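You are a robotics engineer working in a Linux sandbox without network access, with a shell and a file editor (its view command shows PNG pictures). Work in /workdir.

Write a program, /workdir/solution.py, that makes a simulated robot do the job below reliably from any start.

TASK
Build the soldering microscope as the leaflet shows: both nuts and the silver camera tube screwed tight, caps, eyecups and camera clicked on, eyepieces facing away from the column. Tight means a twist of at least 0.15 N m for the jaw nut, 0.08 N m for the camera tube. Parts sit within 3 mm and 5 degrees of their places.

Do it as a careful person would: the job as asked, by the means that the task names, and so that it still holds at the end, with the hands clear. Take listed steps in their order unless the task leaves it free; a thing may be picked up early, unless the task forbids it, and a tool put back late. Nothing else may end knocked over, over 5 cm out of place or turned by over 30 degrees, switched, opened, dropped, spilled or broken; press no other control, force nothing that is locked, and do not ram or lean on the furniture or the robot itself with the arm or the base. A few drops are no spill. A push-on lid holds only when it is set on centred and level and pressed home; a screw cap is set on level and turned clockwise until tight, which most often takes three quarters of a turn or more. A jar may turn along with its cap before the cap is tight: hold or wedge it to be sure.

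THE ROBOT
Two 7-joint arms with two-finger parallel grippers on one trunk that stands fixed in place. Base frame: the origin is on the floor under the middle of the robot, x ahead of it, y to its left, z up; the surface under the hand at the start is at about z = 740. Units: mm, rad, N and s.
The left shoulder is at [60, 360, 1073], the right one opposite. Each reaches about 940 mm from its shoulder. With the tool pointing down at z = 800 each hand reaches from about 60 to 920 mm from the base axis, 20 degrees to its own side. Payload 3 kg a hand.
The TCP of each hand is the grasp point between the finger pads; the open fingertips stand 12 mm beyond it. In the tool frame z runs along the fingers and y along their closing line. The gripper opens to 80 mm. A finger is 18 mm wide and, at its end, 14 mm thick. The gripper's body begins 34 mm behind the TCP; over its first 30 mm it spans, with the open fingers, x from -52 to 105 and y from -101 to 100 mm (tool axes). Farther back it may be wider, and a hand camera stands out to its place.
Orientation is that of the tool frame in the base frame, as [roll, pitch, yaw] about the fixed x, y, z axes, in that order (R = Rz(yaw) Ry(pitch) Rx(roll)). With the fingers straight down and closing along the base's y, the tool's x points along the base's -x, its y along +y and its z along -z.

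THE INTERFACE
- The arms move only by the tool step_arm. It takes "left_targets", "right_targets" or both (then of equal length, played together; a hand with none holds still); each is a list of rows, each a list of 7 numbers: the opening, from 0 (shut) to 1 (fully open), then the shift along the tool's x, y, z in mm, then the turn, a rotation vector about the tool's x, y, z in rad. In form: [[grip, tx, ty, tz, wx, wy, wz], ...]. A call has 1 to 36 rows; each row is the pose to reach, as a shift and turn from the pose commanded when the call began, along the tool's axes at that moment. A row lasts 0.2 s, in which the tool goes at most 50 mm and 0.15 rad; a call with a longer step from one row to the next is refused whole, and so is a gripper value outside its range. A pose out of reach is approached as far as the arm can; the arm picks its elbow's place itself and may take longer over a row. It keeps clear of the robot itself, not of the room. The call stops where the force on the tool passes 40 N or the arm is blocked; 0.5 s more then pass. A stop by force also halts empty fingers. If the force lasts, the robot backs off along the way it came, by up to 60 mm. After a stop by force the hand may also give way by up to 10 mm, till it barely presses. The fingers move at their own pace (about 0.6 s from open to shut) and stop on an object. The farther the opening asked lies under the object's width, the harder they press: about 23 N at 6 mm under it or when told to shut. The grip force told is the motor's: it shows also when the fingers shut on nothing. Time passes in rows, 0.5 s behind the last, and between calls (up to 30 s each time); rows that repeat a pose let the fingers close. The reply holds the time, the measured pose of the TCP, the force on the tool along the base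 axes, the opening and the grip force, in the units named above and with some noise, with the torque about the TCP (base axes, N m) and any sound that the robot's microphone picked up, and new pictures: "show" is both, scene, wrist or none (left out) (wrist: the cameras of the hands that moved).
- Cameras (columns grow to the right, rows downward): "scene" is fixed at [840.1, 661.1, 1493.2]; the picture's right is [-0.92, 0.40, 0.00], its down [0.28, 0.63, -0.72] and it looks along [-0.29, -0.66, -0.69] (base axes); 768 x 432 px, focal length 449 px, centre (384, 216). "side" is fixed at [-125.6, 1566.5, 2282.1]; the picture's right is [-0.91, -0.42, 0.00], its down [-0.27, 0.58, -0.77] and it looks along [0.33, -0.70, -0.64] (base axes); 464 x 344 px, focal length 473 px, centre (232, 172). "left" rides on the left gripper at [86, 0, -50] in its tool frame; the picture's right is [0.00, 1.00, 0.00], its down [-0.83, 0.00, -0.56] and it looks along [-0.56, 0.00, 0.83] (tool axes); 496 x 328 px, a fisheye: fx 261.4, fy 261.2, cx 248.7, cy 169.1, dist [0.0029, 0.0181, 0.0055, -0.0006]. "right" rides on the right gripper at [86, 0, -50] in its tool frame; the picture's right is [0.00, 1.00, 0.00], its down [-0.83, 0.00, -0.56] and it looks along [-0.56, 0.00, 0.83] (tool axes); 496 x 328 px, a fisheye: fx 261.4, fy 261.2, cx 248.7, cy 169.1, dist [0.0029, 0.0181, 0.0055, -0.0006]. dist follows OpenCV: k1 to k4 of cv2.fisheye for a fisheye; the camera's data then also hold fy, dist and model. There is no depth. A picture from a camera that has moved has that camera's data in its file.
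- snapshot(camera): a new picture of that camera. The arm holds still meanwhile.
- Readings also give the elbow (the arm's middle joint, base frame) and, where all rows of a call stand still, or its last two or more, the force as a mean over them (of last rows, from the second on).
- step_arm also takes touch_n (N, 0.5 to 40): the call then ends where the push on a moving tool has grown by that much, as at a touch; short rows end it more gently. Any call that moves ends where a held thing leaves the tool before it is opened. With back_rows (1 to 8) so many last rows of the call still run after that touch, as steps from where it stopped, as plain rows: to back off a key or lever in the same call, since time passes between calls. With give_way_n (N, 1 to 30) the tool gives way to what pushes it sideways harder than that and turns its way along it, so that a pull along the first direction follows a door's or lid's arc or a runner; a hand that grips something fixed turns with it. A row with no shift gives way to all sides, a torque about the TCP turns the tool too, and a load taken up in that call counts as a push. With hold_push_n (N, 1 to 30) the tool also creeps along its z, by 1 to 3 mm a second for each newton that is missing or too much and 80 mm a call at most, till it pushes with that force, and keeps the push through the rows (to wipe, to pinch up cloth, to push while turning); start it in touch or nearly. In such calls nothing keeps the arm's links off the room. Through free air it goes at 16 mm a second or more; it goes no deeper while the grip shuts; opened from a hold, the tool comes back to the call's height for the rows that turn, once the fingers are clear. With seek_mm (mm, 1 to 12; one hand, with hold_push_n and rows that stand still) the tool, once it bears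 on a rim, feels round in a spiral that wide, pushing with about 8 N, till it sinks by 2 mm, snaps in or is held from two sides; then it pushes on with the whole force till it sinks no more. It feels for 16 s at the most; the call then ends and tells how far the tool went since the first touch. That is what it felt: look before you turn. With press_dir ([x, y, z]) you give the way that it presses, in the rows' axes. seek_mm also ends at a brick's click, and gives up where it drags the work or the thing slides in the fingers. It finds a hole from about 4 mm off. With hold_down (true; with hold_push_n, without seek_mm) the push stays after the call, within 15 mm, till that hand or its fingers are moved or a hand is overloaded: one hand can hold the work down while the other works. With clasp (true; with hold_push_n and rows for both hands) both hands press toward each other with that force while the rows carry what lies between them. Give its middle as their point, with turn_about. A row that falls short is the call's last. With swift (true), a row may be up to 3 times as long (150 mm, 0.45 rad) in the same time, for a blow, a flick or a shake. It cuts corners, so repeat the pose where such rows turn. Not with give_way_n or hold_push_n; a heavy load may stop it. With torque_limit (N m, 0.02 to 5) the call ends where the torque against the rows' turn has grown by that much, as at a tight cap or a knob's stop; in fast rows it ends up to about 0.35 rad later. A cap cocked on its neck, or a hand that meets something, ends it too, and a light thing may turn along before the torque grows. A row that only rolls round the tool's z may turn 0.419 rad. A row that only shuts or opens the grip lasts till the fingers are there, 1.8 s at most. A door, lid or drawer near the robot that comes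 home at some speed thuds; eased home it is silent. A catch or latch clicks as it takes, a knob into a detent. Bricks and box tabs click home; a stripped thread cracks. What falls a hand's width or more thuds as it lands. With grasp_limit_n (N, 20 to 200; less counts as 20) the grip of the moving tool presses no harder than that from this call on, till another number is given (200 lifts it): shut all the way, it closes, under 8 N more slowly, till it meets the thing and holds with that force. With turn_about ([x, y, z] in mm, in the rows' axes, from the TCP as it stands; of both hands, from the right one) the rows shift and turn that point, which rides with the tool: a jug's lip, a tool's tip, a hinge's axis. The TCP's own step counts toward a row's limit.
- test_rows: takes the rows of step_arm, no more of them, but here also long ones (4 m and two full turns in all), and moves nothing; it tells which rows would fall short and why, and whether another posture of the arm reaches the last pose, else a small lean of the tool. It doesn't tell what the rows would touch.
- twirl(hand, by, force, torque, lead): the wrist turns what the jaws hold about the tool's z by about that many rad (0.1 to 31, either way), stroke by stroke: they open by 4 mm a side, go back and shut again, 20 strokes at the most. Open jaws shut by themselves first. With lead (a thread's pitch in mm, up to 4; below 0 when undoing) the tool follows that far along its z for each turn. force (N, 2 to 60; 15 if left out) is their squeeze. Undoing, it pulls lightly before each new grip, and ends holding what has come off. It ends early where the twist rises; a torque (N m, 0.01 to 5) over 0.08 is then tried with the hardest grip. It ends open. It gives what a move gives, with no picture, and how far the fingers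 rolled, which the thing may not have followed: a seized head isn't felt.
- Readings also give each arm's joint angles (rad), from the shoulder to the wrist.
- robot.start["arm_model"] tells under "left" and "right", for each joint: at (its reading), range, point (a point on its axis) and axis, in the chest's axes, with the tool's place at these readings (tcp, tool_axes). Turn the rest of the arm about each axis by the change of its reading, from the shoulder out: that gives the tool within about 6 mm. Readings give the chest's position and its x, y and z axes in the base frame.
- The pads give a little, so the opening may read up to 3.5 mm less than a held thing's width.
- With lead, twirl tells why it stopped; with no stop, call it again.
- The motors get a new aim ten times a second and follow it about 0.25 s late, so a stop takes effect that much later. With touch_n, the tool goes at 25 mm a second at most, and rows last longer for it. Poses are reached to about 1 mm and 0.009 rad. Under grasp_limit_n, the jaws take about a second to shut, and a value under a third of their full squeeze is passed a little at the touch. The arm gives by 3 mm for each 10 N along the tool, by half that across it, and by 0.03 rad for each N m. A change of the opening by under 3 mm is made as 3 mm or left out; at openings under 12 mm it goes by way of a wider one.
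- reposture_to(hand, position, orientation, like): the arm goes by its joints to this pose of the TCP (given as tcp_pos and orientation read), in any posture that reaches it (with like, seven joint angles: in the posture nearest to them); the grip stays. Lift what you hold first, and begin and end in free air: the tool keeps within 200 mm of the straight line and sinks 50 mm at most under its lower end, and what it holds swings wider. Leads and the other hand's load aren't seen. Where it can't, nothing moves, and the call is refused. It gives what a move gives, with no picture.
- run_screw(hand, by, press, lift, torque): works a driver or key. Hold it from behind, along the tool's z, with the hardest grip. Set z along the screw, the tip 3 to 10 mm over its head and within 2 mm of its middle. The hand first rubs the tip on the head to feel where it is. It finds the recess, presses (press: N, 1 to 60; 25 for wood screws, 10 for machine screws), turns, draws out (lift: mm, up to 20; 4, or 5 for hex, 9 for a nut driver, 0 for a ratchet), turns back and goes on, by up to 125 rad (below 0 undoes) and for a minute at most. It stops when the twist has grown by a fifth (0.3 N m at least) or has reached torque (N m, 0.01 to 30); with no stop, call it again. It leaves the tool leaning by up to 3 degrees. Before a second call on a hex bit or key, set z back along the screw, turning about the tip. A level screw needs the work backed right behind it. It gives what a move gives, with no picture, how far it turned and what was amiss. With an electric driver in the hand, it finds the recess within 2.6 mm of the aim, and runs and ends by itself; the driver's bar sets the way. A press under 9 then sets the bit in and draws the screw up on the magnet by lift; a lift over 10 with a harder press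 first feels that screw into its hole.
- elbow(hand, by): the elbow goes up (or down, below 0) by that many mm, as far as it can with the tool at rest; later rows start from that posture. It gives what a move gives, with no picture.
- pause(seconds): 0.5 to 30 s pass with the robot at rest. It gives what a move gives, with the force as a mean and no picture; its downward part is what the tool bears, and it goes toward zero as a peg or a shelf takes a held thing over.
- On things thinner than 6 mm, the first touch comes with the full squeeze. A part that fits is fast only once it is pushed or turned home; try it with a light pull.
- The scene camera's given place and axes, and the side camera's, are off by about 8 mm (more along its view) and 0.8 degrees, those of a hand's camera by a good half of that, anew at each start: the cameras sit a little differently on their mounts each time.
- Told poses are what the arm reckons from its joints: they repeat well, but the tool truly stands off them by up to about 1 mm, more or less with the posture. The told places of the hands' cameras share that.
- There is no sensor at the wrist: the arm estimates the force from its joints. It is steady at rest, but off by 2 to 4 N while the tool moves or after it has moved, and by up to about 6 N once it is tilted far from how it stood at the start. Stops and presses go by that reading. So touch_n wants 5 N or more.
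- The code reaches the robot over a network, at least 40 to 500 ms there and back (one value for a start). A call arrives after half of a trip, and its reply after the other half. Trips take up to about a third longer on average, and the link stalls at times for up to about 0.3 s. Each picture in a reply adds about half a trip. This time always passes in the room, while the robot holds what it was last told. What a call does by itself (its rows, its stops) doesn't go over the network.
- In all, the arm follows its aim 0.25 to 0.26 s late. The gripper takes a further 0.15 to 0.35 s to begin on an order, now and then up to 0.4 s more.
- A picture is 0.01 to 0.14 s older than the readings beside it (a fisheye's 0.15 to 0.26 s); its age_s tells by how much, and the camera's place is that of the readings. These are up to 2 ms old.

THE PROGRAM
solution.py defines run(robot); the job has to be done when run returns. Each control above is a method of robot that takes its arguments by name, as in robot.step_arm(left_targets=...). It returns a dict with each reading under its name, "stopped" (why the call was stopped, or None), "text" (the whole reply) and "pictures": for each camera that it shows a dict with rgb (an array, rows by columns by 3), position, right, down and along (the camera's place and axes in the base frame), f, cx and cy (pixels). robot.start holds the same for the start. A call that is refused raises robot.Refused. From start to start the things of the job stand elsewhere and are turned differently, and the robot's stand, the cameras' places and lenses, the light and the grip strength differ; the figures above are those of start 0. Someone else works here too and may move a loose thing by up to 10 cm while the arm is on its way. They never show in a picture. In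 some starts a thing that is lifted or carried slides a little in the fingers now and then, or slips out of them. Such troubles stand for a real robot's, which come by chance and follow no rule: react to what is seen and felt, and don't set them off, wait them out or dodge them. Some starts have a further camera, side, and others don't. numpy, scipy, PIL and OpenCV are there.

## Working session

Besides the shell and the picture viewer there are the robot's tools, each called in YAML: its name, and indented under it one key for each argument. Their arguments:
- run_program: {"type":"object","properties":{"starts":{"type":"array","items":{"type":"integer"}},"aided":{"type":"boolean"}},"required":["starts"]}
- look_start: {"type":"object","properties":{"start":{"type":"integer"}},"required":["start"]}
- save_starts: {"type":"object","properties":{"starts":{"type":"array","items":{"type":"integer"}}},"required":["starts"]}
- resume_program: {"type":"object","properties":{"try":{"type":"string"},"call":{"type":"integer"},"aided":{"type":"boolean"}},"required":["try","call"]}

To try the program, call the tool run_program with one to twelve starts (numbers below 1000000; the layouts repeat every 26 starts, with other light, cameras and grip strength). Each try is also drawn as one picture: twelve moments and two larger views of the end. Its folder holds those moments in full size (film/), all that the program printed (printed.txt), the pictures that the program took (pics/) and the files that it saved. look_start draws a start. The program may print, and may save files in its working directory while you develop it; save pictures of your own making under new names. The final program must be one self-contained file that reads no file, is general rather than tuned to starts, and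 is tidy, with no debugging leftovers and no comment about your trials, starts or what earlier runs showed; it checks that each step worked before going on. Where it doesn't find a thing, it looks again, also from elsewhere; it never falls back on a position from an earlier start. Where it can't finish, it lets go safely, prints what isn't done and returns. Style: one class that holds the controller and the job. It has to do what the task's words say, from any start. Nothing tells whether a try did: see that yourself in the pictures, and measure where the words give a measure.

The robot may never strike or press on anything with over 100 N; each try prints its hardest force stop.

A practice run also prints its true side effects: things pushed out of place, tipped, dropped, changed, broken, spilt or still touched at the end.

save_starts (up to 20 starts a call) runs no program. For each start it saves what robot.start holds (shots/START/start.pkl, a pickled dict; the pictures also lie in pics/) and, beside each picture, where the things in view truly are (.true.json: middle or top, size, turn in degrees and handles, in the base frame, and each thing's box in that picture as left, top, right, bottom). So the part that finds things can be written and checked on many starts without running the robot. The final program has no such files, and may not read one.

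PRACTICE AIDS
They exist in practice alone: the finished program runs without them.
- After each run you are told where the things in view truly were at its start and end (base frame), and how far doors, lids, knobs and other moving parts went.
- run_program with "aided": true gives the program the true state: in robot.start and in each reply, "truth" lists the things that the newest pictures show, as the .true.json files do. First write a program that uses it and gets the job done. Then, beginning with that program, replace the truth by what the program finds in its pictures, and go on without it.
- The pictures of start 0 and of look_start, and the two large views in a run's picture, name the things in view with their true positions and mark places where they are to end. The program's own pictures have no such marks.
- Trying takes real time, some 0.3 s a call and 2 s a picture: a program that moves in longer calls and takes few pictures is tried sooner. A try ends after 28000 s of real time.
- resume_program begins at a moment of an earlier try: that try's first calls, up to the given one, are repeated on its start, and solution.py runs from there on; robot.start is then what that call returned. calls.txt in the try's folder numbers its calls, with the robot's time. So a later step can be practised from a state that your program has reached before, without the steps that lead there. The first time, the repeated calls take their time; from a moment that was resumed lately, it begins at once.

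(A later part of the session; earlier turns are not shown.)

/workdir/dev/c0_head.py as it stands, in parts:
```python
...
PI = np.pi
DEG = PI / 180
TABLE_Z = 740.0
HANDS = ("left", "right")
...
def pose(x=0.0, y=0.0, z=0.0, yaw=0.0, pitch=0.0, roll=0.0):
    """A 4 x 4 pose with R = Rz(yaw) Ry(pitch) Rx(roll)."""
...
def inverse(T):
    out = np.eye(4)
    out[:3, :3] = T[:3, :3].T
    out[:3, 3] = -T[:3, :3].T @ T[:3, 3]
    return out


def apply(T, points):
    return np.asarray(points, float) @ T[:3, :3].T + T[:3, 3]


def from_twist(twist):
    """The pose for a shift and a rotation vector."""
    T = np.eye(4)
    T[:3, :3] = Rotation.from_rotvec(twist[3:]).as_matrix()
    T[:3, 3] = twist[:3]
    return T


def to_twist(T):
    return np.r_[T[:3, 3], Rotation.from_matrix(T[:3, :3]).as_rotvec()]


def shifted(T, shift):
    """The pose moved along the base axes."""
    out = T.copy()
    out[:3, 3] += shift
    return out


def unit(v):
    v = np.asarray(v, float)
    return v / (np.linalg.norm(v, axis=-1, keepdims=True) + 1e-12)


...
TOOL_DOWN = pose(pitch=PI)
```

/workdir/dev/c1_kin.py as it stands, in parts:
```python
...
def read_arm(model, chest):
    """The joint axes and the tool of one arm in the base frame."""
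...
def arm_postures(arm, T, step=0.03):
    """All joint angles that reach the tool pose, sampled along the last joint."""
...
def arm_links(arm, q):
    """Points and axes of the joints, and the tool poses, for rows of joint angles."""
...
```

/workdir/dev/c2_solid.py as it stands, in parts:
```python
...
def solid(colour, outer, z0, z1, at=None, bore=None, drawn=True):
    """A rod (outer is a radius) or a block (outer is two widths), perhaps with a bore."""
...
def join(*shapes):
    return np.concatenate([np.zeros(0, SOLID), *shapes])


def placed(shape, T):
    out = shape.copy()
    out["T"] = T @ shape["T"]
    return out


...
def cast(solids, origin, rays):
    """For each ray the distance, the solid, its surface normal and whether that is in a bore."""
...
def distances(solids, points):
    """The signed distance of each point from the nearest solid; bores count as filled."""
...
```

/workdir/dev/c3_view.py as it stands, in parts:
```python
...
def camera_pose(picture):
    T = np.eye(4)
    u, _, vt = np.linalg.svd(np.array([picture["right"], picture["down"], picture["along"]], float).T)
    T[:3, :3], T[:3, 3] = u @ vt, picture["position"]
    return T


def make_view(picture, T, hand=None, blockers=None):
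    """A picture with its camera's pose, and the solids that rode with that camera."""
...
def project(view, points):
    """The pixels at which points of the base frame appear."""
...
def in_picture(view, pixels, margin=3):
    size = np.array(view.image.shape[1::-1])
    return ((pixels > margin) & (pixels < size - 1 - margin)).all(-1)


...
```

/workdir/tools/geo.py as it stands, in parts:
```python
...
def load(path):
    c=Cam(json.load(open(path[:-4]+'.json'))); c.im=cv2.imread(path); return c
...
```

View /workdir/view/a.png

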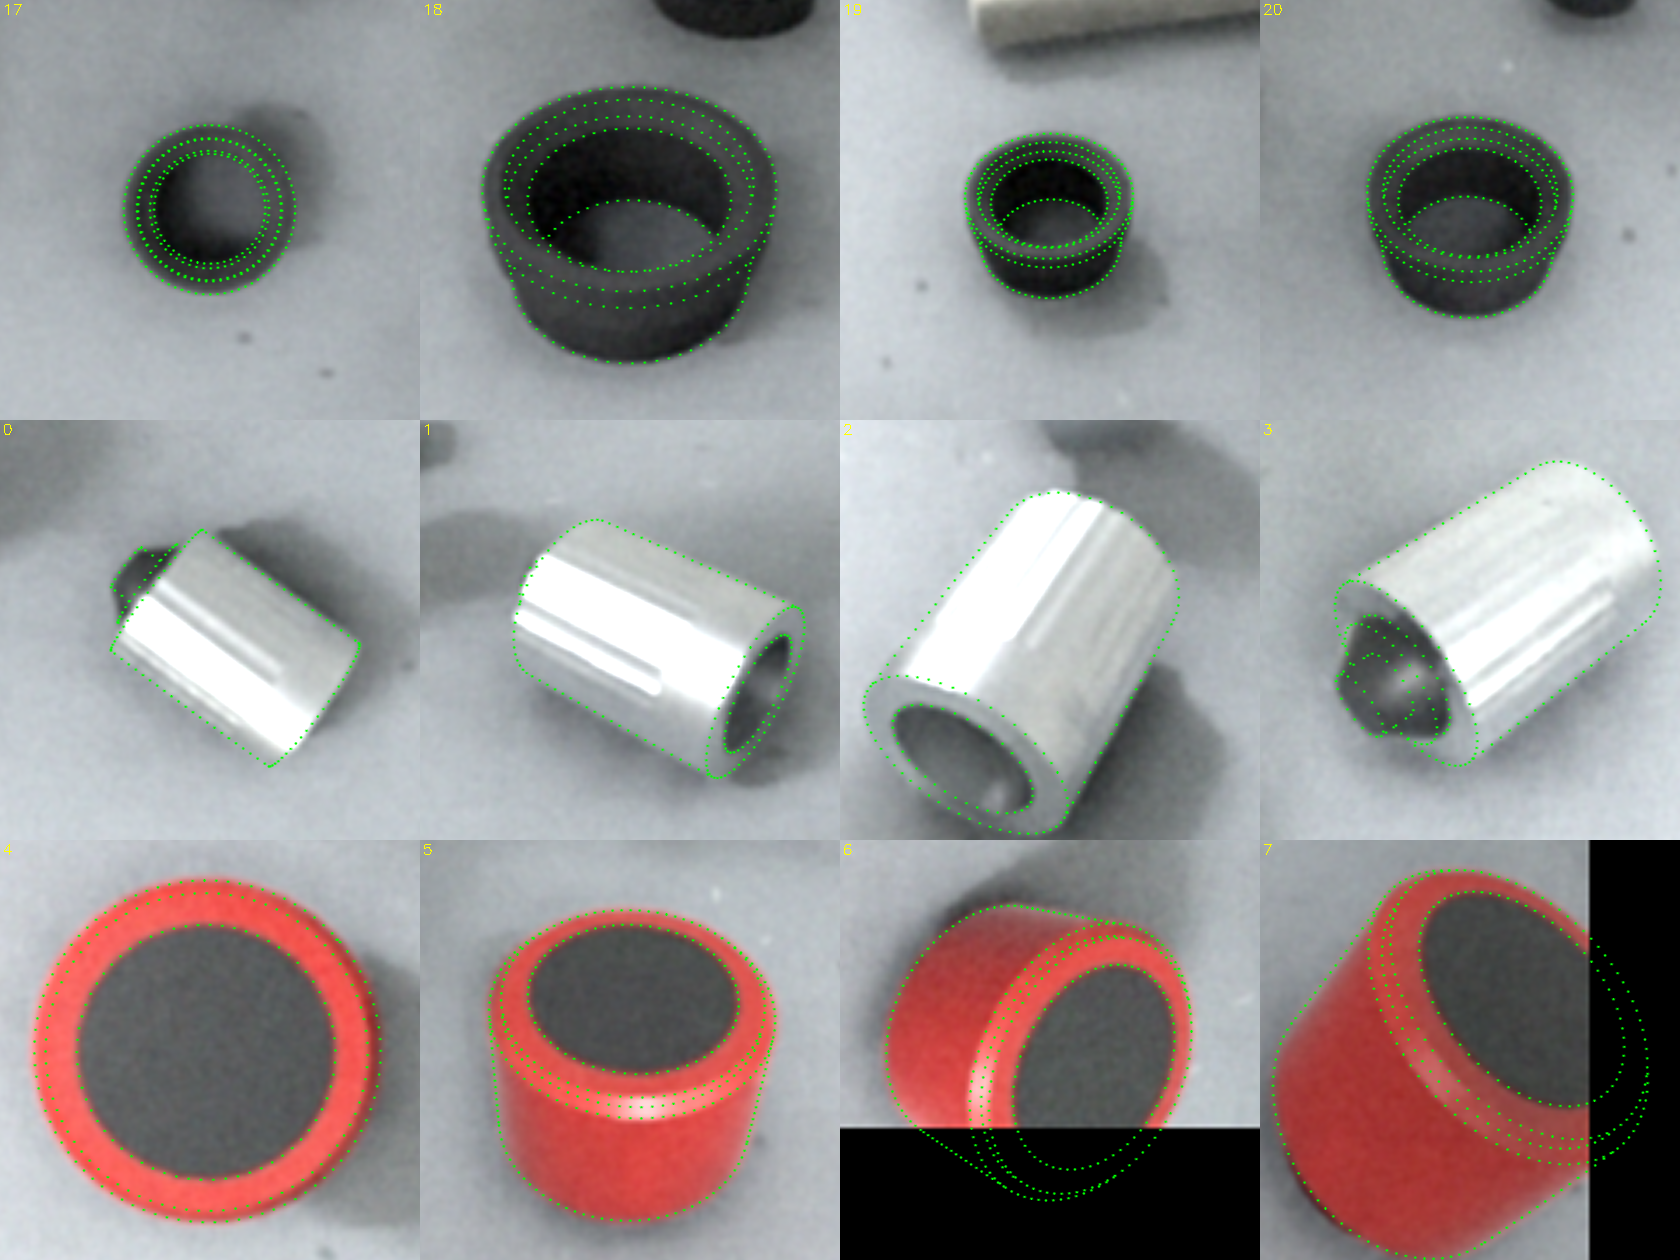

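```bash
cd /workdir
cat > dev/c4_hand.py <<'E'


# ---------------------------------------------------------------- the robot's body

def hand_solids(opening):
    """The fingers and the gripper's body in the tool frame."""
    parts = [solid("unknown", (40, 204), -64, -34)]
    for side in (-1, 1):
        parts += [solid("unknown", (18.5, 14.5), -8, 12, pose(0, side * (opening / 2 + 7.25))),
                  solid("unknown", (20, 19), -21, -8, pose(0, side * (opening / 2 + 12.5))),
                  solid("unknown", (22, 19), -34, -21, pose(0, side * (opening / 2 + 18)))]
    return join(*parts)


def surface_points(solids, spacing):
    points = []
    for s in solids:
        runs = [np.linspace(-1, 1, int(np.ceil(2 * half / spacing)) + 1) for half in s["half"]]
        grid = np.stack(np.meshgrid(*runs), -1).reshape(-1, 3)
        grid = grid[abs(grid).max(1) > 0.999]
        if s["round"]:
            grid[:, :2] = unit(grid[:, :2]) * abs(grid[:, :2]).max(1, keepdims=True)
        points.append(apply(s["T"], grid * s["half"]))
    return np.vstack(points)


WRIST_POINTS = surface_points(join(
    solid("unknown", (62, 204), -105, -64), solid("unknown", (33, 36), -82, -45, pose(-36)),
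    solid("unknown", (90, 32), -100, -46, pose(65)), solid("unknown", 50, -150, -105)), 22)


def hand_points(opening):
    """Points all over the gripper and its camera, the body's first and the fingers' second."""
    solids = hand_solids(opening)
    return np.vstack([WRIST_POINTS, surface_points(solids[:1], 15)]), surface_points(solids[1:], 9)


BALL_RADII = np.array([85, 80, 80, 75, 70, 55, 55, 65, 60, 75])


def arm_balls(arm, q):
    """The centres of balls that cover the links, from the upper arm down, and the tool poses."""
    points, axes, tools = arm_links(arm, q)
    shoulder, elbow, wrist = points[:, 0], points[:, 3], points[:, 4]
    fore, flange = wrist - elbow, tools[:, :3, 3] - 160 * tools[:, :3, 2]
    centres = [(shoulder + elbow) / 2, elbow - 40 * axes[:, 3], elbow + 40 * axes[:, 3],
               elbow + 0.3 * fore, elbow + 0.6 * fore, wrist - 70 * axes[:, 5],
               wrist + 70 * axes[:, 5], wrist, flange - 70 * tools[:, :3, 2], flange]
    return np.stack(centres, 1), tools
E
cat > dev/c5_parts.py <<'E'


# ---------------------------------------------------------------- the kit

SIDES = (-1, 1)
EYE_TUBES = [pose(-47.5, 31 * side, 116, pitch=-35 * DEG) for side in SIDES]
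FLIPPED = pose(roll=PI)

SHAPES = {
    "base": join(
        solid("cream", (240, 170), 0, 17),
        solid("cream", (44.2, 44.2), 17, 70, pose(85), (21.3, 21.3)),
        *[solid("metal", 2.8, 17, 27.7, pose(-25, 68 * side)) for side in SIDES]),
    "holder": join(
        solid("blue", (153.7, 51.7), 0, 11.9), solid("blue", (63.5, 22), 11.9, 17.8),
        *[join(solid("blue", (28, 34.7), 11.9, 19.8, pose(45.75 * side)),
               solid("blue", (38.6, 3.6), 11.9, 21.5, pose(40.45 * side, 19.15)),
               solid("blue", (38.6, 3.6), 11.9, 21.5, pose(40.45 * side, -19.15)),
               solid("metal", 3.0, 19.8, 35.5, pose(47 * side)),
               solid("black", 3.2, 11.9, 12, pose(68 * side))) for side in SIDES]),
    "board": join(solid("green", (61.8, 33.9), 0, 1.7), solid("metal", (24, 34), 1.7, 4.1)),
    "tray": join(
        solid("cyan", (61.4, 59.6), 0, 3),
        *[solid("cyan", (5.3, 53.3), 3, 11.9, pose(19 * side)) for side in SIDES]),
    "jaw": join(
        solid("metal", (23.7, 33.9), 0, 10, pose(-0.2)),
        solid("metal", (10.8, 33.9), -0.5, 0, pose(15.85, 0, 6.6, pitch=39 * DEG)),
        solid("black", 3.3, 10, 10.1)),
    "nut": solid("black", 11.8, 0, 14, bore=3.0),
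    "column": solid("metal", (20, 20), 0, 199.5),
    "block": solid("foam", (64, 64), 0, 35, bore=(24.5, 24.5)),
    "sleeve": solid("black", 18.1, 0, 70, bore=14.4),
    "arm": join(
        solid("cream", (40.2, 40.2), 0, 58, bore=(22, 22)),
        solid("cream", (35.5, 35.7), 0.5, 43.5, pose(-37.85)),
        solid("cream", (25, 31.8), 0, 14.6, pose(-68.1)),
        solid("cream", 35.1, 0, 15.9, pose(-110), 27.1),
        *[solid("black", 13.6, 22, 36, pose(-39, 0, 28, roll=side * PI / 2)) for side in SIDES]),
    "cap": solid("black", (27.6, 27.6), 0, 16),
    "ring": join(solid("white", 26.1, 0, 26.2, bore=21.2), solid("white", 29.55, 26.2, 37, bore=21.2)),
    "lens": join(
        solid("black", 20.1, 0, 18.2), solid("black", 25.8, 18.2, 29, bore=16.15),
        solid("red", 25.85, 21.3, 24.4, bore=25.0)),
    "head": join(
        solid("black", 15.5, 0, 22, drawn=False), solid("cream", 28.0, 22, 66.5),
        solid("black", 28.3, 36, 52), solid("cream", (61.8, 50), 63, 95.8, pose(5.9)),
        solid("metal", 8.9, 95.8, 97.9, pose(19.1)),
        *[join(solid("black", 14.8, -22.2, 0, tube, 12.8), solid("cream", 17.1, -49, -22.2, tube))
          for tube in EYE_TUBES]),
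    "stand": solid("foam", 42.0, 0, 24, bore=18.0),
    "tube": join(
        solid("metal", 13.4, 0, 34.1), solid("black", 9.25, -0.2, 0),
        solid("black", 8.7, 34.1, 36.2), solid("black", 4.5, 36.2, 40.9)),
    "camera": join(
        solid("black", 17.0, 0, 8.2, drawn=False), solid("red", 21.85, 8.2, 35.2),
        solid("red", 19.9, 35.2, 37.3), solid("black", 15.9, 37.3, 37.5)),
    "eyepiece": join(
        solid("metal", 11.2, 0, 19.2), solid("black", 14.55, 19.2, 40),
        solid("black", 11.85, 40, 46.8), solid("glass", 8.8, 46.8, 47)),
    "cup": join(solid("black", 16.0, 0, 13.6, bore=12.6), solid("black", 17.95, 13.6, 16.6, bore=15.4)),
}
E
python - <<'E'
import pickle,numpy as np
s=pickle.load(open('/workdir/shots/0/start.pkl','rb'))
print(s.keys()); print(s['arm_model']['right'])
print({k:(v if k!='rgb' else v.shape) for k,v in s['pictures']['right'].items()})
print(s['text'])
E
grep -n "" runs/006_start3/printed.txt | head -40
```

```text
dict_keys(['stopped', 'text', 'clock', 'left_tcp_pos', 'left_orientation', 'left_wrist_force', 'left_ft_torque', 'left_grip_width', 'left_finger_force', 'left_joint angles', 'left_elbow', 'right_tcp_pos', 'right_orientation', 'right_wrist_force', 'right_ft_torque', 'right_grip_width', 'right_finger_force', 'right_joint angles', 'right_elbow', 'chest position', 'chest axes', 'pictures', 'arm_model'])
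{'at': [0.02112, -0.13736, 0.05986, 2.20802, 0.00942, 1.07303, 0.07575], 'range': [[-2.86234, 2.86234], [-1.72788, 1.72788], [-2.86234, 2.86234], [0.10472, 3.03687], [-2.86234, 2.86234], [-0.57596, 3.12414], [-3.64774, 2.07694]], 'point': [[60.0, -360.0, 0.0], [60.0, -360.0, 0.0], [16.8, -360.9, 313.0], [98.2, -354.2, 324.3], [473.6, -324.9, 212.6], [473.6, -324.9, 212.6], [561.1, -318.2, 105.4]], 'axis': [[0.0, 0.0, 1.0], [-0.0212, 0.9998, 0.0], [-0.1368, -0.0029, 0.9906], [-0.0805, 0.9967, -0.0082], [0.875, 0.0667, -0.4795], [-0.076, 0.9971, 0.0], [-0.0023, -0.0001, -1.0]], 'slides': [False, False, False, False, False, False, False], 'tcp': [560.9, -318.2, 5.4], 'tool_axes': [[-1.0, -0.0003, 0.0023], [-0.0003, 1.0, -0.0001], [-0.0023, -0.0001, -1.0]]}
{'position': array([ 475.8, -317.8, 1128.4]), 'right': array([-1.1e-03,  1.0e+00,  5.0e-04]), 'down': array([8.282e-01, 6.000e-04, 5.604e-01]), 'along': array([ 0.5604,  0.0009, -0.8282]), 'f': 261.4, 'cx': 248.7, 'cy': 169.1, 'fy': 261.2, 'dist': array([ 0.0029,  0.0181,  0.0055, -0.0006]), 'model': 'fisheye', 'age_s': 0.231, 'rgb': (328, 496, 3)}
clock: 0.0
left_tcp_pos: [480.6, 65.3, 1043.7]
left_orientation: [-3.142, 0.0, -3.142]
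left_wrist_force: [0.0, 0.0, 0.0]
left_ft_torque: [0.0, 0.0, 0.0]
left_grip_width: 80.1
left_finger_force: 0.0
left_joint angles: [0.483, -0.072, 0.126, 2.227, 0.01, 0.986, 0.604]
left_elbow: [107.9, 322.9, 1394.1]
right_tcp_pos: [560.9, -318.2, 1078.3]
right_orientation: [3.141, -0.002, -3.142]
right_wrist_force: [0.0, 0.0, 0.0]
right_ft_torque: [0.0, 0.0, 0.0]
right_grip_width: 80.1
right_finger_force: 0.0
right_joint angles: [0.021, -0.138, 0.059, 2.208, 0.009, 1.073, 0.075]
right_elbow: [98.1, -354.1, 1397.1]
chest position: [0.1, -0.2, 1073.1]
chest axes: [[1.0, 0.0, 0.0], [0.0, 1.0, 0.0], [0.0, 0.0, 1.0]]
1:REP right [ 400. -300. 1100.] [ 0.15 -0.67  0.02  2.62  0.01  1.19  0.16] -> [-0.01  0.    0.01  0.    0.   -0.   -0.  ] (array([ 0. ,  0.1, -0.1]), array([-0., -0., -0.])) 1.0 0.24 None
2:-0.6]
3:left_ft_torque: [0.24, -0.14, -0.09]
4:left_grip_width: 80.0
5:left_finger_force: 0.0
6:left_joint angles: [0.164, -0.682, -0.202, 2.667, -0.138, 1.15, 0.063]
7:left_elbow: [-71.8, 399.2, 1369.0]
8:right_tcp_pos: [400.0, -299.9, 1099.9]
9:right_orientation: [-3.14, 0.002, 3.141]
10:right_wrist_force: [1.1, -0.8, -1.5]
11:right_ft_torque: [0.13, -0.01, 0.13]
12:right_grip_width: 80.0
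13:right_finger_force: 0.1
14:right_joint angles: [0.145, -0.665, 0.026, 2.616, 0.016, 1.19, 0.161]
15:right_elbow: [-69.1, -377.0, 1372.1]
16:chest position: [0.1, 0.0, 1073.1]
17:chest axes: [[1.0, 0.0, 0.0], [0.0, 1.0, 0.0], [0.0, 0.0, 1.0]]
18:{'stopped': None, 'text': 'right hand would fall short: row 2 (row 2: the arm is stretched; short by 147.0 mm and 0.0 rad; no clear posture reaches the last pose from here)', 'right hand would fall short': 'row 2 (row 2: the arm is stretched; short by 147.0 mm and 0.0 rad; no clear posture reaches the last pose from here)', 'pictures': {}}
19:   stay [ 0.14 -0.67  0.03  2.62  0.02  1.19  0.16] [-69.0, -377.0, 1372.8] (array([0.1, 0.2, 0.1]), array([-0., -0.,  0.])) 4.5
20:   down [ 0.14 -0.61  0.03  2.73  0.02  1.02  0.16] [-51.0, -374.0, 1380.0] (array([-0.2,  0.1,  0.3]), array([-0.,  0.,  0.])) 5.4
21:   down [ 0.14 -0.54  0.03  2.8   0.02  0.89  0.16] [-31.8, -370.9, 1386.0] (array([0.3, 0.4, 0.5]), array([0., 0., 0.])) 6.2
22:   nudge [ 0.14 -0.54  0.03  2.8   0.02  0.89  0.16] [-31.8, -370.9, 1386.0] (array([-0.2,  0.3,  0.3]), array([0., 0., 0.])) 7.0
23:   nudge [ 0.14 -0.54  0.03  2.8   0.02  0.89  0.16] [-31.8, -370.9, 1386.0] (array([-0.1, -0.2,  0.3]), array([0., 0., 0.])) 7.8
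24:   up [ 0.14 -0.67  0.03  2.62  0.02  1.19  0.15] [-70.0, -376.1, 1372.1] (array([ 0. , -0.5,  0.1]), array([ 0., -0.,  0.])) 9.0
25:REP right [ 350. -200. 1100.] [ 0.5  -0.72  0.    2.65  0.    1.21 -0.5 ] -> [-0.02 -0.    0.02  0.    0.01  0.   -0.01] (array([-0.5,  0.1, -0.1]), array([-0., -0.,  0.])) 1.7 0.42 None
26:   stay [ 0.48 -0.72  0.02  2.65  0.01  1.21 -0.51] [-70.0, -426.1, 1365.2] (array([-0.3, -0.1,  0. ]), array([-0., -0., -0.])) 11.8
27:   down [ 0.48 -0.66  0.02  2.77  0.01  1.03 -0.51] [-55.1, -418.0, 1372.9] (array([ 0.1,  0.1, -0.1]), array([-0., -0., -0.])) 12.8
28:   down [ 0.48 -0.59  0.03  2.83  0.02  0.9  -0.51] [-38.0, -409.1, 1381.0] (array([0.1, 0.1, 0.6]), array([-0., -0., -0.])) 13.6
29:   nudge [ 0.48 -0.59  0.03  2.84  0.02  0.9  -0.51] [-38.0, -409.1, 1381.0] (array([-0.3,  0. ,  0.1]), array([-0., -0., -0.])) 14.5
30:   nudge [ 0.48 -0.59  0.03  2.84  0.02  0.9  -0.51] [-38.0, -409.1, 1381.0] (array([-0.3, -0.5,  0.1]), array([-0., -0., -0.])) 15.3
31:   up [ 0.48 -0.72  0.02  2.65  0.01  1.21 -0.51] [-70.9, -425.9, 1365.0] (array([-0.6, -0.3,  0.2]), array([-0., -0., -0.])) 16.4
32:REP right [ 600.    0. 1100.] [ 1.1   0.35 -0.61  1.6   0.2   1.26  1.66] -> [-0.04 -0.01  0.05 -0.   -0.02 -0.    0.01] (array([ 0.3,  0.8, -0.8]), array([-0.,  0.,  0.])) 3.7 1.02 None
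33:   stay [ 1.06  0.34 -0.56  1.6   0.19  1.26  1.67] [182.1, -231.9, 1348.0] (array([ 0.3,  0.4, -0.5]), array([-0.,  0.,  0.])) 21.3
34:   down [ 1.05  0.38 -0.53  1.7   0.21  1.12  1.66] [187.1, -222.9, 1340.8] (array([-0.2,  0.2,  0. ]), array([0., 0., 0.])) 22.3
35:   down [ 1.04  0.41 -0.51  1.75  0.23  1.04  1.64] [193.0, -214.1, 1333.0] (array([ 0.2, -0.4,  1.1]), array([ 0., -0.,  0.])) 23.1
36:   nudge [ 1.04  0.41 -0.51  1.75  0.23  1.04  1.64] [193.0, -214.1, 1333.0] (array([-0.3, -0.4,  0.4]), array([0., 0., 0.])) 23.9
37:   nudge [ 1.04  0.42 -0.51  1.75  0.23  1.04  1.64] [194.0, -213.1, 1331.9] (array([ 0.2,  0.1, -0.2]), array([-0.,  0.,  0.])) 24.7
38:   up [ 1.03  0.33 -0.52  1.6   0.17  1.26  1.68] [182.0, -235.0, 1349.1] (array([-0.1, -0.7,  0.8]), array([0., 0., 0.])) 25.9
39:REP right [ 450.    0. 1100.] [ 0.76 -0.24  0.06  2.41 -0.87  0.65  1.45] -> [ 0.   -0.   -0.   -0.    0.    0.01 -0.  ] (array([-0.6,  0.2,  0.8]), array([-0.,  0., -0.])) 2.2 0.58 None
40:   stay [ 0.77 -0.24  0.06  2.4  -0.86  0.66  1.45] [60.0, -352.9, 1399.9] (array([-0.2, -0. ,  0.6]), array([-0.,  0., -0.])) 29.3
```

```bash
cd /workdir; cat > dev/c8_plan.py <<'E'


# ---------------------------------------------------------------- postures

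def posture_costs(arm, Q):
    """How awkward postures are: near a joint's stop, stretched, or with the elbow out or down."""
    points, axes, _ = arm_links(arm, Q)
    room = np.minimum(Q - arm.limits[:, 0], arm.limits[:, 1] - Q)
    return (12 * (np.maximum(0.45 - room, 0) ** 2).sum(1) + 6 * np.maximum(1.15 - Q[:, 3], 0) ** 2
            + 2 * axes[:, 3, 2] ** 2 + 0.05 * (Q[:, [2, 4]] ** 2).sum(1)
            + 3 * (points[:, 3, 2] < points[:, 4, 2] - 150))


def link_clearance(arm, Q, scene):
    """The least gap between the links and the scene or the arm's own pedestal, and the tool poses."""
    centres, tools = arm_balls(arm, Q)
    gaps = (distances(scene, centres) - BALL_RADII).min(1)
    own = (distances(arm.pedestal, centres[:, 5:]) - BALL_RADII[5:]).min(1)
    return np.minimum(gaps, own + 15), tools


def carried_clearance(points, tools, scene):
    """The least gap between the scene and points that ride with the tool, for each tool pose."""
    return distances(scene, points @ tools[:, :3, :3].transpose(0, 2, 1) + tools[:, None, :3, 3]).min(1)


def straight_legs(arm, start, end):
    """Postures that split a joint move so that the tool keeps near a straight line on each leg."""
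    share = np.linspace(0, 1, 9)[:, None]
    path = arm_links(arm, start + share * (end - start))[2][:, :3, 3]
    bulge = np.linalg.norm(path - path[0] - share * (path[-1] - path[0]), axis=1).max()
    if bulge < 130 and path[:, 2].min() > min(path[0, 2], path[-1, 2]) - 30:
        return [end]
    middle = (start + end) / 2
    return straight_legs(arm, start, middle) + straight_legs(arm, middle, end)


def aimed_tool(mount, eye, bearing, slant):
    """The tool pose that has its camera at the eye, looking along a bearing at a slant from below."""
    camera = pose(*eye, bearing) @ pose(pitch=-slant) @ pose(yaw=PI / 2, roll=PI)
    return camera @ inverse(mount)
E
cat > dev/j1_core.py <<'E'


# ---------------------------------------------------------------- the controller and the job

class MicroscopeBuilder:
    """Drives the two arms and builds the microscope. A step that goes wrong raises RuntimeError."""

    def __init__(self, robot):
        self.robot = robot
        self.now = dict(robot.start)
        self.arms, self.aim, self.opening, self.mount = {}, {}, {}, {}
        for hand in HANDS:
            arm = read_arm(robot.start["arm_model"][hand], robot.start["chest position"])
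            arm.pedestal = solid("unknown", 90, 600, 1170, pose(*arm.point[0][:2]))
            arm.side = np.sign(arm.point[0][1])
            self.arms[hand] = arm
            self.aim[hand] = self.tool(hand)
            self.opening[hand] = FULLY_OPEN
            self.mount[hand] = inverse(self.tool(hand)) @ camera_pose(robot.start["pictures"][hand])
        self.held = dict.fromkeys(HANDS)
        self.bench_colour = {}
        self.things = []
        self.room = UNSEEN_ROOM

    # ------------------------------------------------------------ readings and plain moves

    def call(self, control, **options):
        reply = getattr(self.robot, control)(**options)
        self.now.update(reply)
        return reply

    def tool(self, hand):
        return pose(*self.now[hand + "_tcp_pos"], *self.now[hand + "_orientation"][::-1])

    def joints(self, hand):
        return np.array(self.now[hand + "_joint angles"], float)

    def glide(self, hand, goal=None, opening=None, step=40.0, rest=0, **options):
        """Moves the tool on a straight line by so many mm a row. Tells whether it got there."""
        goal = self.aim[hand] if goal is None else goal
        if opening is not None:
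            self.opening[hand] = float(np.clip(opening, 0, FULLY_OPEN))
        while True:
            way = to_twist(inverse(self.aim[hand]) @ goal)
            count = max(1, int(np.ceil(max(np.linalg.norm(way[:3]) / step, np.linalg.norm(way[3:]) / 0.12))))
            shares = np.minimum(np.arange(1, count + rest + 1) / count, 1)[:36]
            rows = [[self.opening[hand] / FULLY_OPEN, *(way * share).tolist()] for share in shares]
            reply = self.call("step_arm", **{hand + "_targets": rows}, **options)
            self.aim[hand] = self.aim[hand] @ from_twist(way * shares[-1])
            if reply["stopped"] or "out of reach" in reply["text"] or "hold_push_n" in options:
                self.aim[hand] = self.tool(hand)
                return not reply["stopped"] and "out of reach" not in reply["text"]
            if count + rest <= 36:
                return True

    def look(self, hand, goal=None):
        """Moves there and takes a picture with that hand's camera."""
        self.glide(hand, goal, rest=2, show="wrist")
        picture = self.now["pictures"].get(hand) or self.call("snapshot", camera=hand)["pictures"][hand]
        tool = self.tool(hand)
        view = make_view(picture, tool @ self.mount[hand], hand,
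                         placed(hand_solids(self.now[hand + "_grip_width"]), tool))
        view.tool = tool
        return view

    # ------------------------------------------------------------ moves through the room

    def scene(self, *without):
        """The solids of the room and of all things that are not in a hand."""
        skip = [*without, *self.held.values()]
        return join(self.room, *[solids_of(t) for t in self.things if not any(t is s for s in skip)])

    def other_arm(self, hand):
        other = HANDS[hand == "left"]
        centres = arm_balls(self.arms[other], self.joints(other))[0][0]
        return join(self.arms[other].pedestal, solid("unknown", 115, -110, 15, self.tool(other)),
                    *[solid("unknown", 0.9 * r, -r, r, pose(*c)) for c, r in zip(centres, BALL_RADII)])

    def riding_points(self, hand):
        """Points on the hand and on what it holds, in the tool frame."""
        points = list(hand_points(self.now[hand + "_grip_width"]))
        if self.held[hand]:
            points.append(apply(self.held[hand].in_hand, surface_points(SHAPES[self.held[hand].kind], 14)))
        return np.vstack(points)

    def posture(self, hand, T, scene, near=None, pull=0.03):
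        """The cost and the joint angles of the best posture at a tool pose."""
        arm = self.arms[hand]
        Q = arm_postures(arm, T)
        if not len(Q):
            return np.inf, None
        near = self.joints(hand) if near is None else near
        costs = posture_costs(arm, Q) + pull * ((Q - near) ** 2).sum(1)
        best = np.argsort(costs)[:60]
        gaps = link_clearance(arm, Q[best], scene)[0]
        costs = np.where(gaps > 5, costs[best] + (np.maximum(55 - gaps, 0) / 30) ** 2, np.inf)
        return costs.min(), Q[best[costs.argmin()]]

    def lifted_postures(self, hand, q, scene):
        """The posture itself, and ones like it with the tool higher up and drawn in."""
        arm = self.arms[hand]
        T, found = arm_links(arm, q)[2][0], [q]
        inward = np.r_[unit(arm.point[0][:2] - T[:2, 3]), 0]
        for height in (960, 1060, 1150, 1250):
            for draw in (0, 50, 120) if height > T[2, 3] + 30 else ():
                cost, lifted = self.posture(
                    hand, shifted(T, inward * draw + [0, 0, height - T[2, 3]]), scene, q, 1.0)
                if cost < 5:
                    found.append(lifted)
                    break
        return found

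    def route(self, hand, goal):
        """Postures by which the arm gets to the goal posture, clear of everything."""
        arm, points = self.arms[hand], self.riding_points(hand)
        scene = join(self.scene(), self.other_arm(hand))
        gaps = {}

        def gap(a, b):
            key = a.tobytes() + b.tobytes()
            if key not in gaps:
                Q = np.linspace(a, b, 3 + int(abs(b - a).max() / 0.05))
                links, tools = link_clearance(arm, Q, scene)
                along = np.minimum(links, carried_clearance(points, tools, join(scene, arm.pedestal)))
                slack = np.minimum(along[0] + 0.25 * np.linalg.norm(tools[:, :3, 3] - tools[0, :3, 3], axis=1),
                                   along[-1] + 0.25 * np.linalg.norm(tools[:, :3, 3] - tools[-1, :3, 3], axis=1))
                gaps[key] = (along - np.minimum(slack - 3, 30)).min()
            return gaps[key]

        start = self.joints(hand)
        if gap(start, goal) >= 0:
            return [goal]
        home = self.posture(hand, parking_pose(arm), scene)[1]
        ways = [[start, up, *middle, down, goal] for up in self.lifted_postures(hand, start, scene)
                for down in self.lifted_postures(hand, goal, scene)
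                for middle in ([[]] if home is None else [[], [home]])]
        ways.sort(key=lambda way: np.linalg.norm(np.diff(way, axis=0), axis=1).sum())
        for allowance in (0, 8, 16):
            for way in ways:
                legs = [(a, b) for a, b in zip(way, way[1:]) if a is not b]
                if all(gap(a, b) >= -allowance for a, b in legs):
                    return [b for _, b in legs]
        raise RuntimeError(f"no clear way for the {hand} arm")

    def travel(self, hand, T, q=None):
        """Takes the tool to a pose in free air, round whatever is in the way."""
        arm = self.arms[hand]
        if q is None:
            cost, q = self.posture(hand, T, join(self.scene(), self.other_arm(hand)))
            if cost == np.inf:
                raise RuntimeError(f"the {hand} arm cannot reach there")
        for via in self.route(hand, q):
            for leg in straight_legs(arm, self.joints(hand), via):
                end = T if leg is q else arm_links(arm, leg)[2][0]
                angles = Rotation.from_matrix(end[:3, :3]).as_euler("xyz")
                try:
                    reply = self.call("reposture_to", hand=hand, position=end[:3, 3].tolist(),
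                                      orientation=angles.tolist(), like=leg.tolist())
                except self.robot.Refused as refusal:
                    raise RuntimeError(f"the {hand} arm's move was refused: {refusal}") from refusal
                self.aim[hand] = self.tool(hand) if reply["stopped"] else end
                if reply["stopped"]:
                    raise RuntimeError(f"the {hand} arm was stopped: {reply['stopped']}")

    def park(self, hand):
        T = parking_pose(self.arms[hand])
        if np.linalg.norm(self.tool(hand)[:3, 3] - T[:3, 3]) > 20:
            self.travel(hand, T)
E
cat >> dev/c8_plan.py <<'E'


def parking_pose(arm):
    return pose(400, arm.point[0][1] + 40 * arm.side - (60 if arm.side < 0 else 0) * arm.side, 1200) @ TOOL_DOWN
E
cat >> dev/c5_parts.py <<'E'

FULLY_OPEN = 80.0
BENCH = solid("bench", (3000, 3000), TABLE_Z - 100, TABLE_Z, drawn=False)
UNSEEN_ROOM = join(BENCH, solid("unknown", (1500, 3000), TABLE_Z, 985, pose(950), drawn=False),
                   solid("unknown", (3000, 100), TABLE_Z, 2000, pose(0, -590), drawn=False))


def solids_of(thing):
    return placed(SHAPES[thing.kind], thing.T)
E
cat > /tmp/s3.py <<'E'
exec(open('/workdir/tools/core.py').read())
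s=pickle.load(open('/workdir/shots/0/start.pkl','rb'))
arms={h:read_arm(s['arm_model'][h],s['chest position']) for h in HANDS}
tool=pose(*s['right_tcp_pos'],*s['right_orientation'][::-1]); mount=inverse(tool)@camera_pose(s['pictures']['right'])
print(mount, aimed_tool(mount,(400,0,1100),0,34*DEG))
S=[(300,330,0,0),(290,90,0,5),(440,380,45,15),(470,200,-80,12),(610,340,0,25),(640,90,15,25),(640,280,85,15),(480,60,-30,5)]
cov=np.zeros((35,56)); gx,gy=np.meshgrid(np.arange(35)*25+200,np.arange(56)*25-690,indexing='ij'); G=np.stack([gx,gy,0*gx+750],-1).reshape(-1,3).astype(float)
for h in HANDS:
    a=arms[h]; sg=np.sign(a.point[0][1]); a.pedestal=solid("unknown", 90, 600, 1170, pose(*a.point[0][:2]))
    for x,y,b,sl in S:
        T=aimed_tool(mount,(x,y*sg,1125),b*sg*DEG,sl*DEG); Q=arm_postures(a,T)
        if not len(Q): print(h,x,y,'none'); continue
        c=posture_costs(a,Q); g,tl=link_clearance(a,Q,UNSEEN_ROOM); k=c.argmin()
        print(h,x,y,T[:3,3],round(c[k],2),round(g[k]),carried_clearance(np.vstack(hand_points(80)),tl[k:k+1],UNSEEN_ROOM),Q[k])
        v=make_view(s['pictures'][h],T@mount,h,placed(hand_solids(80),T)); d=G-v.T[:3,3]
        ok=in_picture(v,project(v,G),8)&(cast(v.blockers,v.T[:3,3],unit(d))[1]<0)&(np.linalg.norm(d,axis=1)<560)
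        cov+=ok.reshape(cov.shape)
for r in cov[::-1]: print(''.join('%x'%min(15,int(c)) for c in r[::-1]))
E
python /tmp/s3.py
```

```text
[[  0.    -0.83  -0.56  85.2 ]
 [  1.     0.     0.     0.39]
 [  0.    -0.56   0.83 -49.93]
 [  0.     0.     0.     1.  ]] [[  -1.      0.     -0.    485.03]
 [   0.      1.      0.     -0.51]
 [   0.      0.     -1.   1049.78]
 [   0.      0.      0.      1.  ]]
left 300 330 [ 342.4   329.49 1035.82] 0.0 108 [35.65] [ 0.11 -0.38 -0.03  2.53  0.03  1.59  0.07]
left 290 90 [ 340.02   89.49 1039.85] 0.0 120 [39.83] [ 0.67 -0.19 -0.04  2.34  0.29  1.42  0.52]
left 440 380 [ 485.65  424.92 1049.83] 0.0 141 [50.44] [-0.18 -0.16 -0.04  2.27  0.17  1.32  0.49]
left 470 200 [ 479.92  140.8  1046.58] 0.01 135 [46.95] [ 0.23 -0.04  0.35  2.16 -0.27  1.31 -0.71]
left 610 340 [ 686.12  339.49 1062.09] 0.0 143 [63.76] [-0.03  0.35  0.07  1.6  -0.02  1.36  0.04]
left 640 90 [ 713.66  109.21 1062.09] 0.0 111 [63.76] [ 0.35  0.6  -0.01  1.2   0.1   1.47  0.58]
left 640 280 [ 646.09  343.75 1049.83] 0.01 141 [50.44] [-0.02  0.16 -0.05  1.92  0.38  1.14  1.24]
left 480 60 [ 523.06   34.55 1039.85] 0.0 120 [39.83] [0.59 0.41 0.02 1.54 0.03 1.7  0.07]
right 300 330 [ 342.4  -330.51 1035.82] 0.0 53 [35.65] [ 0.1  -0.38 -0.03  2.53  0.04  1.59  0.07]
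right 290 90 [ 340.02  -90.51 1039.85] 0.0 78 [39.83] [ 0.65 -0.19 -0.03  2.34  0.29  1.42  0.52]
right 440 380 [ 484.92 -425.65 1049.83] 0.0 -32 [-2.83] [-0.2  -0.16 -0.03  2.27  0.18  1.32  0.49]
right 470 200 [ 480.93 -140.98 1046.58] 0.01 110 [46.95] [ 0.14 -0.04  0.44  2.15 -0.27  1.31 -0.71]
right 610 340 [ 686.12 -340.51 1062.09] 0.0 61 [63.76] [-0.02  0.35  0.06  1.6  -0.01  1.36  0.04]
right 640 90 [ 713.4  -110.2  1062.09] 0.0 112 [63.76] [ 0.35  0.6  -0.02  1.2   0.1   1.47  0.58]
right 640 280 [ 645.07 -343.84 1049.83] 0.01 29 [50.44] [ 0.01  0.16 -0.08  1.93  0.38  1.14  1.24]
right 480 60 [ 523.57  -35.44 1039.85] 0.0 120 [39.83] [0.59 0.41 0.01 1.54 0.03 1.7  0.07]
00000000000000111110001111100111110011111100000000000000
00000000001112211122222112122121122222112221100000000000
00000000122222223333222332222223322233332222222000000000
00000012222222333333333333222233333333333222222220000000
00000022222223333333444332222223344333333332222222000000
00011112222223333334444442222224444433333332222221110000
00111111222233333334444443222234444443333333222111111000
01111111222333334455555533322333555555443333322211111100
01222111223335544565555544433444555556545553332211112110
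11222233233445556776555545466454555567765554432232222211
12223333334445567777755445566554555777776554443333322211
12233333344445667777766445677654466777776654444333333221
12333333444456677777766555766754566777776665444433333321
23333333445566677777766676666767566777777666554433333331
33333333445666677777778888766788887777777666544433333332
33333333444666677777888889877998898877777666644433333333
33333333445666677888888889988998888888777666644433333333
33333333445566677778888889999998888887777666554433333333
33333333445566666666777778999987877766666666554433333333
333333334555666667777988999a9999888777766666554433333333
333333345555566667778a7779999997778877766665556543333332
24333332455656777786677779899897777678677665655323333342
242222223566677777878766677aa766667878777776665322222242
12222112266667866788886557888875568888766866665221122221
22222112256665767788985567888876558888776756665221122222
22222212256555778888876678888887667988887755665221222222
22222333444555788887887778888887788878887755544433222222
22223333444444788877888778888887788877888744444433332222
22222333444444678777888668888886788877787544444433322222
22222233444444576667777677788776677776667544444433222222
22222223444444566666777677888776677666665544444432222222
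22222222344444456666667677888876676666665444444322222222
22222222333443456666665578888886566666655444433322222222
22222222333332345655556668888886655555654323333322222222
22222222333322344455555667888776655555444322333322222222
```

```bash
cd /workdir; cat > dev/j2_see.py <<'E'

    # ------------------------------------------------------------ looking

    def look_from(self, hand, point, bearing, slant, distance):
        """A picture of a point from the nearest clear place in that direction, if there is one."""
        scene, points = join(self.scene(), self.other_arm(hand)), self.riding_points(hand)
        back = -apply(pose(yaw=bearing, pitch=-slant), [0, 0, -1.0])
        for further in range(0, 240, 30):
            T = aimed_tool(self.mount[hand], point + back * (distance + further), bearing, slant)
            if carried_clearance(points, T[None], join(scene, self.arms[hand].pedestal))[0] > 30:
                cost, q = self.posture(hand, T, scene)
                if cost < 2.5:
                    self.travel(hand, T, q)
                    return [self.look(hand)]
        return []

    def overview(self, hand):
        """Pictures from high up that cover this arm's half of the bench."""
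        side, views = self.arms[hand].side, []
        for x, y, bearing, slant in OVERVIEW:
            self.travel(hand, aimed_tool(self.mount[hand], (x, y * side, 1130), bearing * side * DEG, slant * DEG))
            views.append(self.look(hand))
        return views
E
cat >> dev/c8_plan.py <<'E'


# Places of a hand camera over the left half of the bench: x, y, bearing and slant in degrees.
OVERVIEW = [(300, 330, 0, 0), (290, 90, 0, 5), (480, 60, -30, 5), (470, 200, -80, 12),
            (660, 90, 15, 28), (640, 330, 0, 28), (640, 260, 85, 15), (430, 290, 45, 18)]
E
cat > dev/aid.py <<'E'

# ---- practice only
import pickle,json,time,os
np.set_printoptions(precision=2,suppress=True,linewidth=170)
def truth_things(things):
    out=[]
    for t in things:
        x,y,z=t['centre']; a=t['yaw']*DEG; T=pose(x,y,740,a); n=t['name']
        m={'microscope base':[('base',pose(yaw=PI/2))],'board holder':[('holder',pose())],'phone circuit board':[('board',pose(z=12)),('tray',pose())],
           'holder jaw':[('jaw',pose(4.4,yaw=PI))],'square column':[('column',pose(z=5)),('block',pose())],'height sleeve':[('sleeve',pose())],
           'focus arm':[('arm',pose(yaw=PI/2)@pose(61.5))],'ring light':[('ring',pose())],'objective lens':[('lens',pose())],
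           'microscope head':[('head',pose(yaw=PI/2)@pose(11.3,0,4)),('stand',pose(yaw=PI/2)@pose(11.3))],'eyepiece':[('eyepiece',pose())],'jaw nut':[('nut',pose())],'column cap':[('cap',pose())]}.get(n,[])
        out+=[SimpleNamespace(kind=k,T=T@o) for k,o in m]
    return out
E
cat > dev/e5.py <<'E'
def run(robot):
    t0=time.time()
    b=MicroscopeBuilder(robot); raw=[]
    look0=b.look
    def look(hand,goal=None):
        v=look0(hand,goal); raw.append((hand,b.now['pictures'][hand],v.tool,b.now[hand+'_grip_width'])); return v
    b.look=look
    b.park('right')
    for h in HANDS:
        b.overview(h); b.park(h)
    n=len(raw)
    b.things=truth_things(robot.start['truth'] if isinstance(robot.start['truth'],list) else robot.start['truth']['things'])
    base=[t for t in b.things if t.kind=='base'][0]
    b.room=join(BENCH,solid('unknown',(3000,100),740,2000,pose(0,-590)),solid('unknown',(200,500),740,1000,pose(base.T[0,3]+280,base.T[1,3]-380)))
    for h in HANDS:
        s=b.arms[h].side
        for bearing,slant in ((-70,35),(0,10),(0,48),(80,35)):
            try: print(h,bearing,slant,len(b.look_from(h,apply(base.T,[10,0,25]),(bearing-20*s)*DEG,slant*DEG,200)),b.tool(h)[:3,3],b.now['clock'])
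            except RuntimeError as e: print(e)
        b.park(h)
    pickle.dump(dict(raw=raw,n=n,start={k:v for k,v in robot.start.items()}),open('survey.pkl','wb'))
    print('real',time.time()-t0,'clock',b.now['clock'])
E
cat > tools/build.sh <<'E'
#!/bin/bash
# build.sh [extra files]: concatenates the pieces into solution.py
cd /workdir; cat dev/c[0-8]_*.py dev/j[0-9]_*.py "$@" > solution.py; python -m py_compile solution.py && wc -l solution.py
E
chmod +x tools/build.sh; tools/build.sh dev/aid.py dev/e5.py
```

```text
849 solution.py
```

run_program:
  starts: [0,1]
  aided: true

```text
start 0: the program ran to its end; ended at 109 s after 53 calls; force stops 0; side effects: none; picture: runs/007_start0/film.png
truly, at the start (base frame, mm): microscope base middle [581.0, -29.0, 775.0], turned -87.0 degrees; board holder middle [540.0, 263.0, 758.0], turned 55.0 degrees; phone circuit board middle [411.0, 151.0, 754.0], turned -99.0 degrees; holder jaw middle [541.0, 398.0, 745.0], turned 149.0 degrees; holder jaw middle [562.0, 145.0, 745.0], turned -2.0 degrees; square column middle [672.0, 153.0, 845.0], turned -84.0 degrees; height sleeve middle [376.0, -44.0, 775.0], turned -113.0 degrees; focus arm middle [817.0, 225.0, 769.0], turned 118.0 degrees; ring light middle [663.0, -347.0, 758.0], turned -34.0 degrees; objective lens middle [523.0, -427.0, 754.0], turned -87.0 degrees; microscope head middle [659.0, -211.0, 806.0], turned -75.0 degrees; eyepiece middle [780.0, 29.0, 763.0], turned -21.0 degrees; eyepiece middle [407.0, -263.0, 763.0], turned -179.0 degrees; jaw nut middle [565.0, -313.0, 747.0], turned 55.0 degrees; jaw nut middle [456.0, -268.0, 747.0], turned -110.0 degrees; column cap middle [493.0, 129.0, 748.0], turned 97.0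 degrees
truly, at the end (base frame, mm): microscope base middle [581.0, -29.0, 775.0], turned -87.0 degrees; board holder middle [540.0, 263.0, 758.0], turned 55.0 degrees; phone circuit board middle [411.0, 151.0, 754.0], turned -99.0 degrees; holder jaw middle [541.0, 398.0, 745.0], turned 149.0 degrees; holder jaw middle [562.0, 145.0, 745.0], turned -2.0 degrees; square column middle [672.0, 153.0, 845.0], turned -84.0 degrees; height sleeve middle [376.0, -44.0, 775.0], turned -113.0 degrees; focus arm middle [817.0, 225.0, 769.0], turned 118.0 degrees; ring light middle [663.0, -347.0, 758.0], turned -34.0 degrees; objective lens middle [523.0, -427.0, 754.0], turned -87.0 degrees; microscope head middle [659.0, -211.0, 806.0], turned -75.0 degrees; eyepiece middle [780.0, 29.0, 763.0], turned -21.0 degrees; eyepiece middle [407.0, -263.0, 763.0], turned -179.0 degrees; jaw nut middle [565.0, -313.0, 747.0], turned 55.0 degrees; jaw nut middle [456.0, -268.0, 747.0], turned -110.0 degrees; column cap middle [493.0, 129.0, 748.0], turned 97.0 degrees
left -70 35 1 [590.5  -0.4 880. ] 71.2
left 0 10 1 [612.2 -36.3 880.4] 75.5
left 0 48 1 [540.6 -10.5 870.6] 79.8
left 80 35 1 [577.5 -52.8 880. ] 84.1
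right -70 35 1 [572.2  -6.9 880.1] 92.1
right 0 10 1 [612.  -21.  881.8] 96.5
right 0 48 1 [540.3 -47.3 870.3] 100.7
right 80 35 1 [596.6 -56.6 880.2] 105.5
real 49.78696250915527 clock 108.5

start 1: the program ran to its end; ended at 98 s after 54 calls; force stops 0; side effects: none; picture: runs/007_start1/film.png
truly, at the start (base frame, mm): microscope base middle [629.0, 16.0, 775.0], turned -95.0 degrees; board holder middle [501.0, 372.0, 758.0], turned 93.0 degrees; phone circuit board middle [432.0, 167.0, 754.0], turned -71.0 degrees; holder jaw middle [357.0, 193.0, 745.0], turned -81.0 degrees; holder jaw middle [431.0, 348.0, 745.0], turned -166.0 degrees; square column middle [670.0, 190.0, 845.0], turned -120.0 degrees; height sleeve middle [409.0, 70.0, 775.0], turned 124.0 degrees; focus arm middle [690.0, 344.0, 769.0], turned 164.0 degrees; ring light middle [709.0, -304.0, 758.0], turned -169.0 degrees; objective lens middle [580.0, -311.0, 754.0], turned -43.0 degrees; microscope head middle [617.0, -159.0, 806.0], turned -101.0 degrees; eyepiece middle [750.0, -370.0, 763.0], turned -3.0 degrees; eyepiece middle [397.0, -346.0, 763.0], turned 25.0 degrees; jaw nut middle [489.0, -131.0, 747.0], turned 101.0 degrees; jaw nut middle [555.0, 202.0, 747.0], turned 98.0 degrees; column cap middle [418.0, -177.0, 748.0], turned 43.0 degrees
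truly, at the end (base frame, mm): microscope base middle [629.0, 16.0, 775.0], turned -95.0 degrees; board holder middle [501.0, 372.0, 758.0], turned 93.0 degrees; phone circuit board middle [432.0, 167.0, 754.0], turned -71.0 degrees; holder jaw middle [357.0, 193.0, 745.0], turned -81.0 degrees; holder jaw middle [431.0, 348.0, 745.0], turned -166.0 degrees; square column middle [670.0, 190.0, 845.0], turned -120.0 degrees; height sleeve middle [409.0, 70.0, 775.0], turned 124.0 degrees; focus arm middle [690.0, 344.0, 769.0], turned 164.0 degrees; ring light middle [709.0, -304.0, 758.0], turned -169.0 degrees; objective lens middle [580.0, -311.0, 754.0], turned -43.0 degrees; microscope head middle [617.0, -159.0, 806.0], turned -101.0 degrees; eyepiece middle [750.0, -370.0, 763.0], turned -3.0 degrees; eyepiece middle [397.0, -346.0, 763.0], turned 25.0 degrees; jaw nut middle [489.0, -131.0, 747.0], turned 101.0 degrees; jaw nut middle [555.0, 202.0, 747.0], turned 98.0 degrees; column cap middle [418.0, -177.0, 748.0], turned 43.0 degrees
left -70 35 1 [638.   94.6 953.2] 62.1
left 0 10 1 [660.4   7.2 880.8] 65.9
left 0 48 1 [588.8  33.1 870.4] 69.9
left 80 35 1 [624.8  -9.9 879.4] 73.8
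right -70 35 1 [620.   37.7 880.7] 81.2
right 0 10 1 [660.1  23.  881.9] 86.1
right 0 48 1 [587.9  -3.4 871. ] 90.5
right 80 35 1 [644.2 -13.1 880.7] 94.7
real 47.55690288543701 clock 97.7
```

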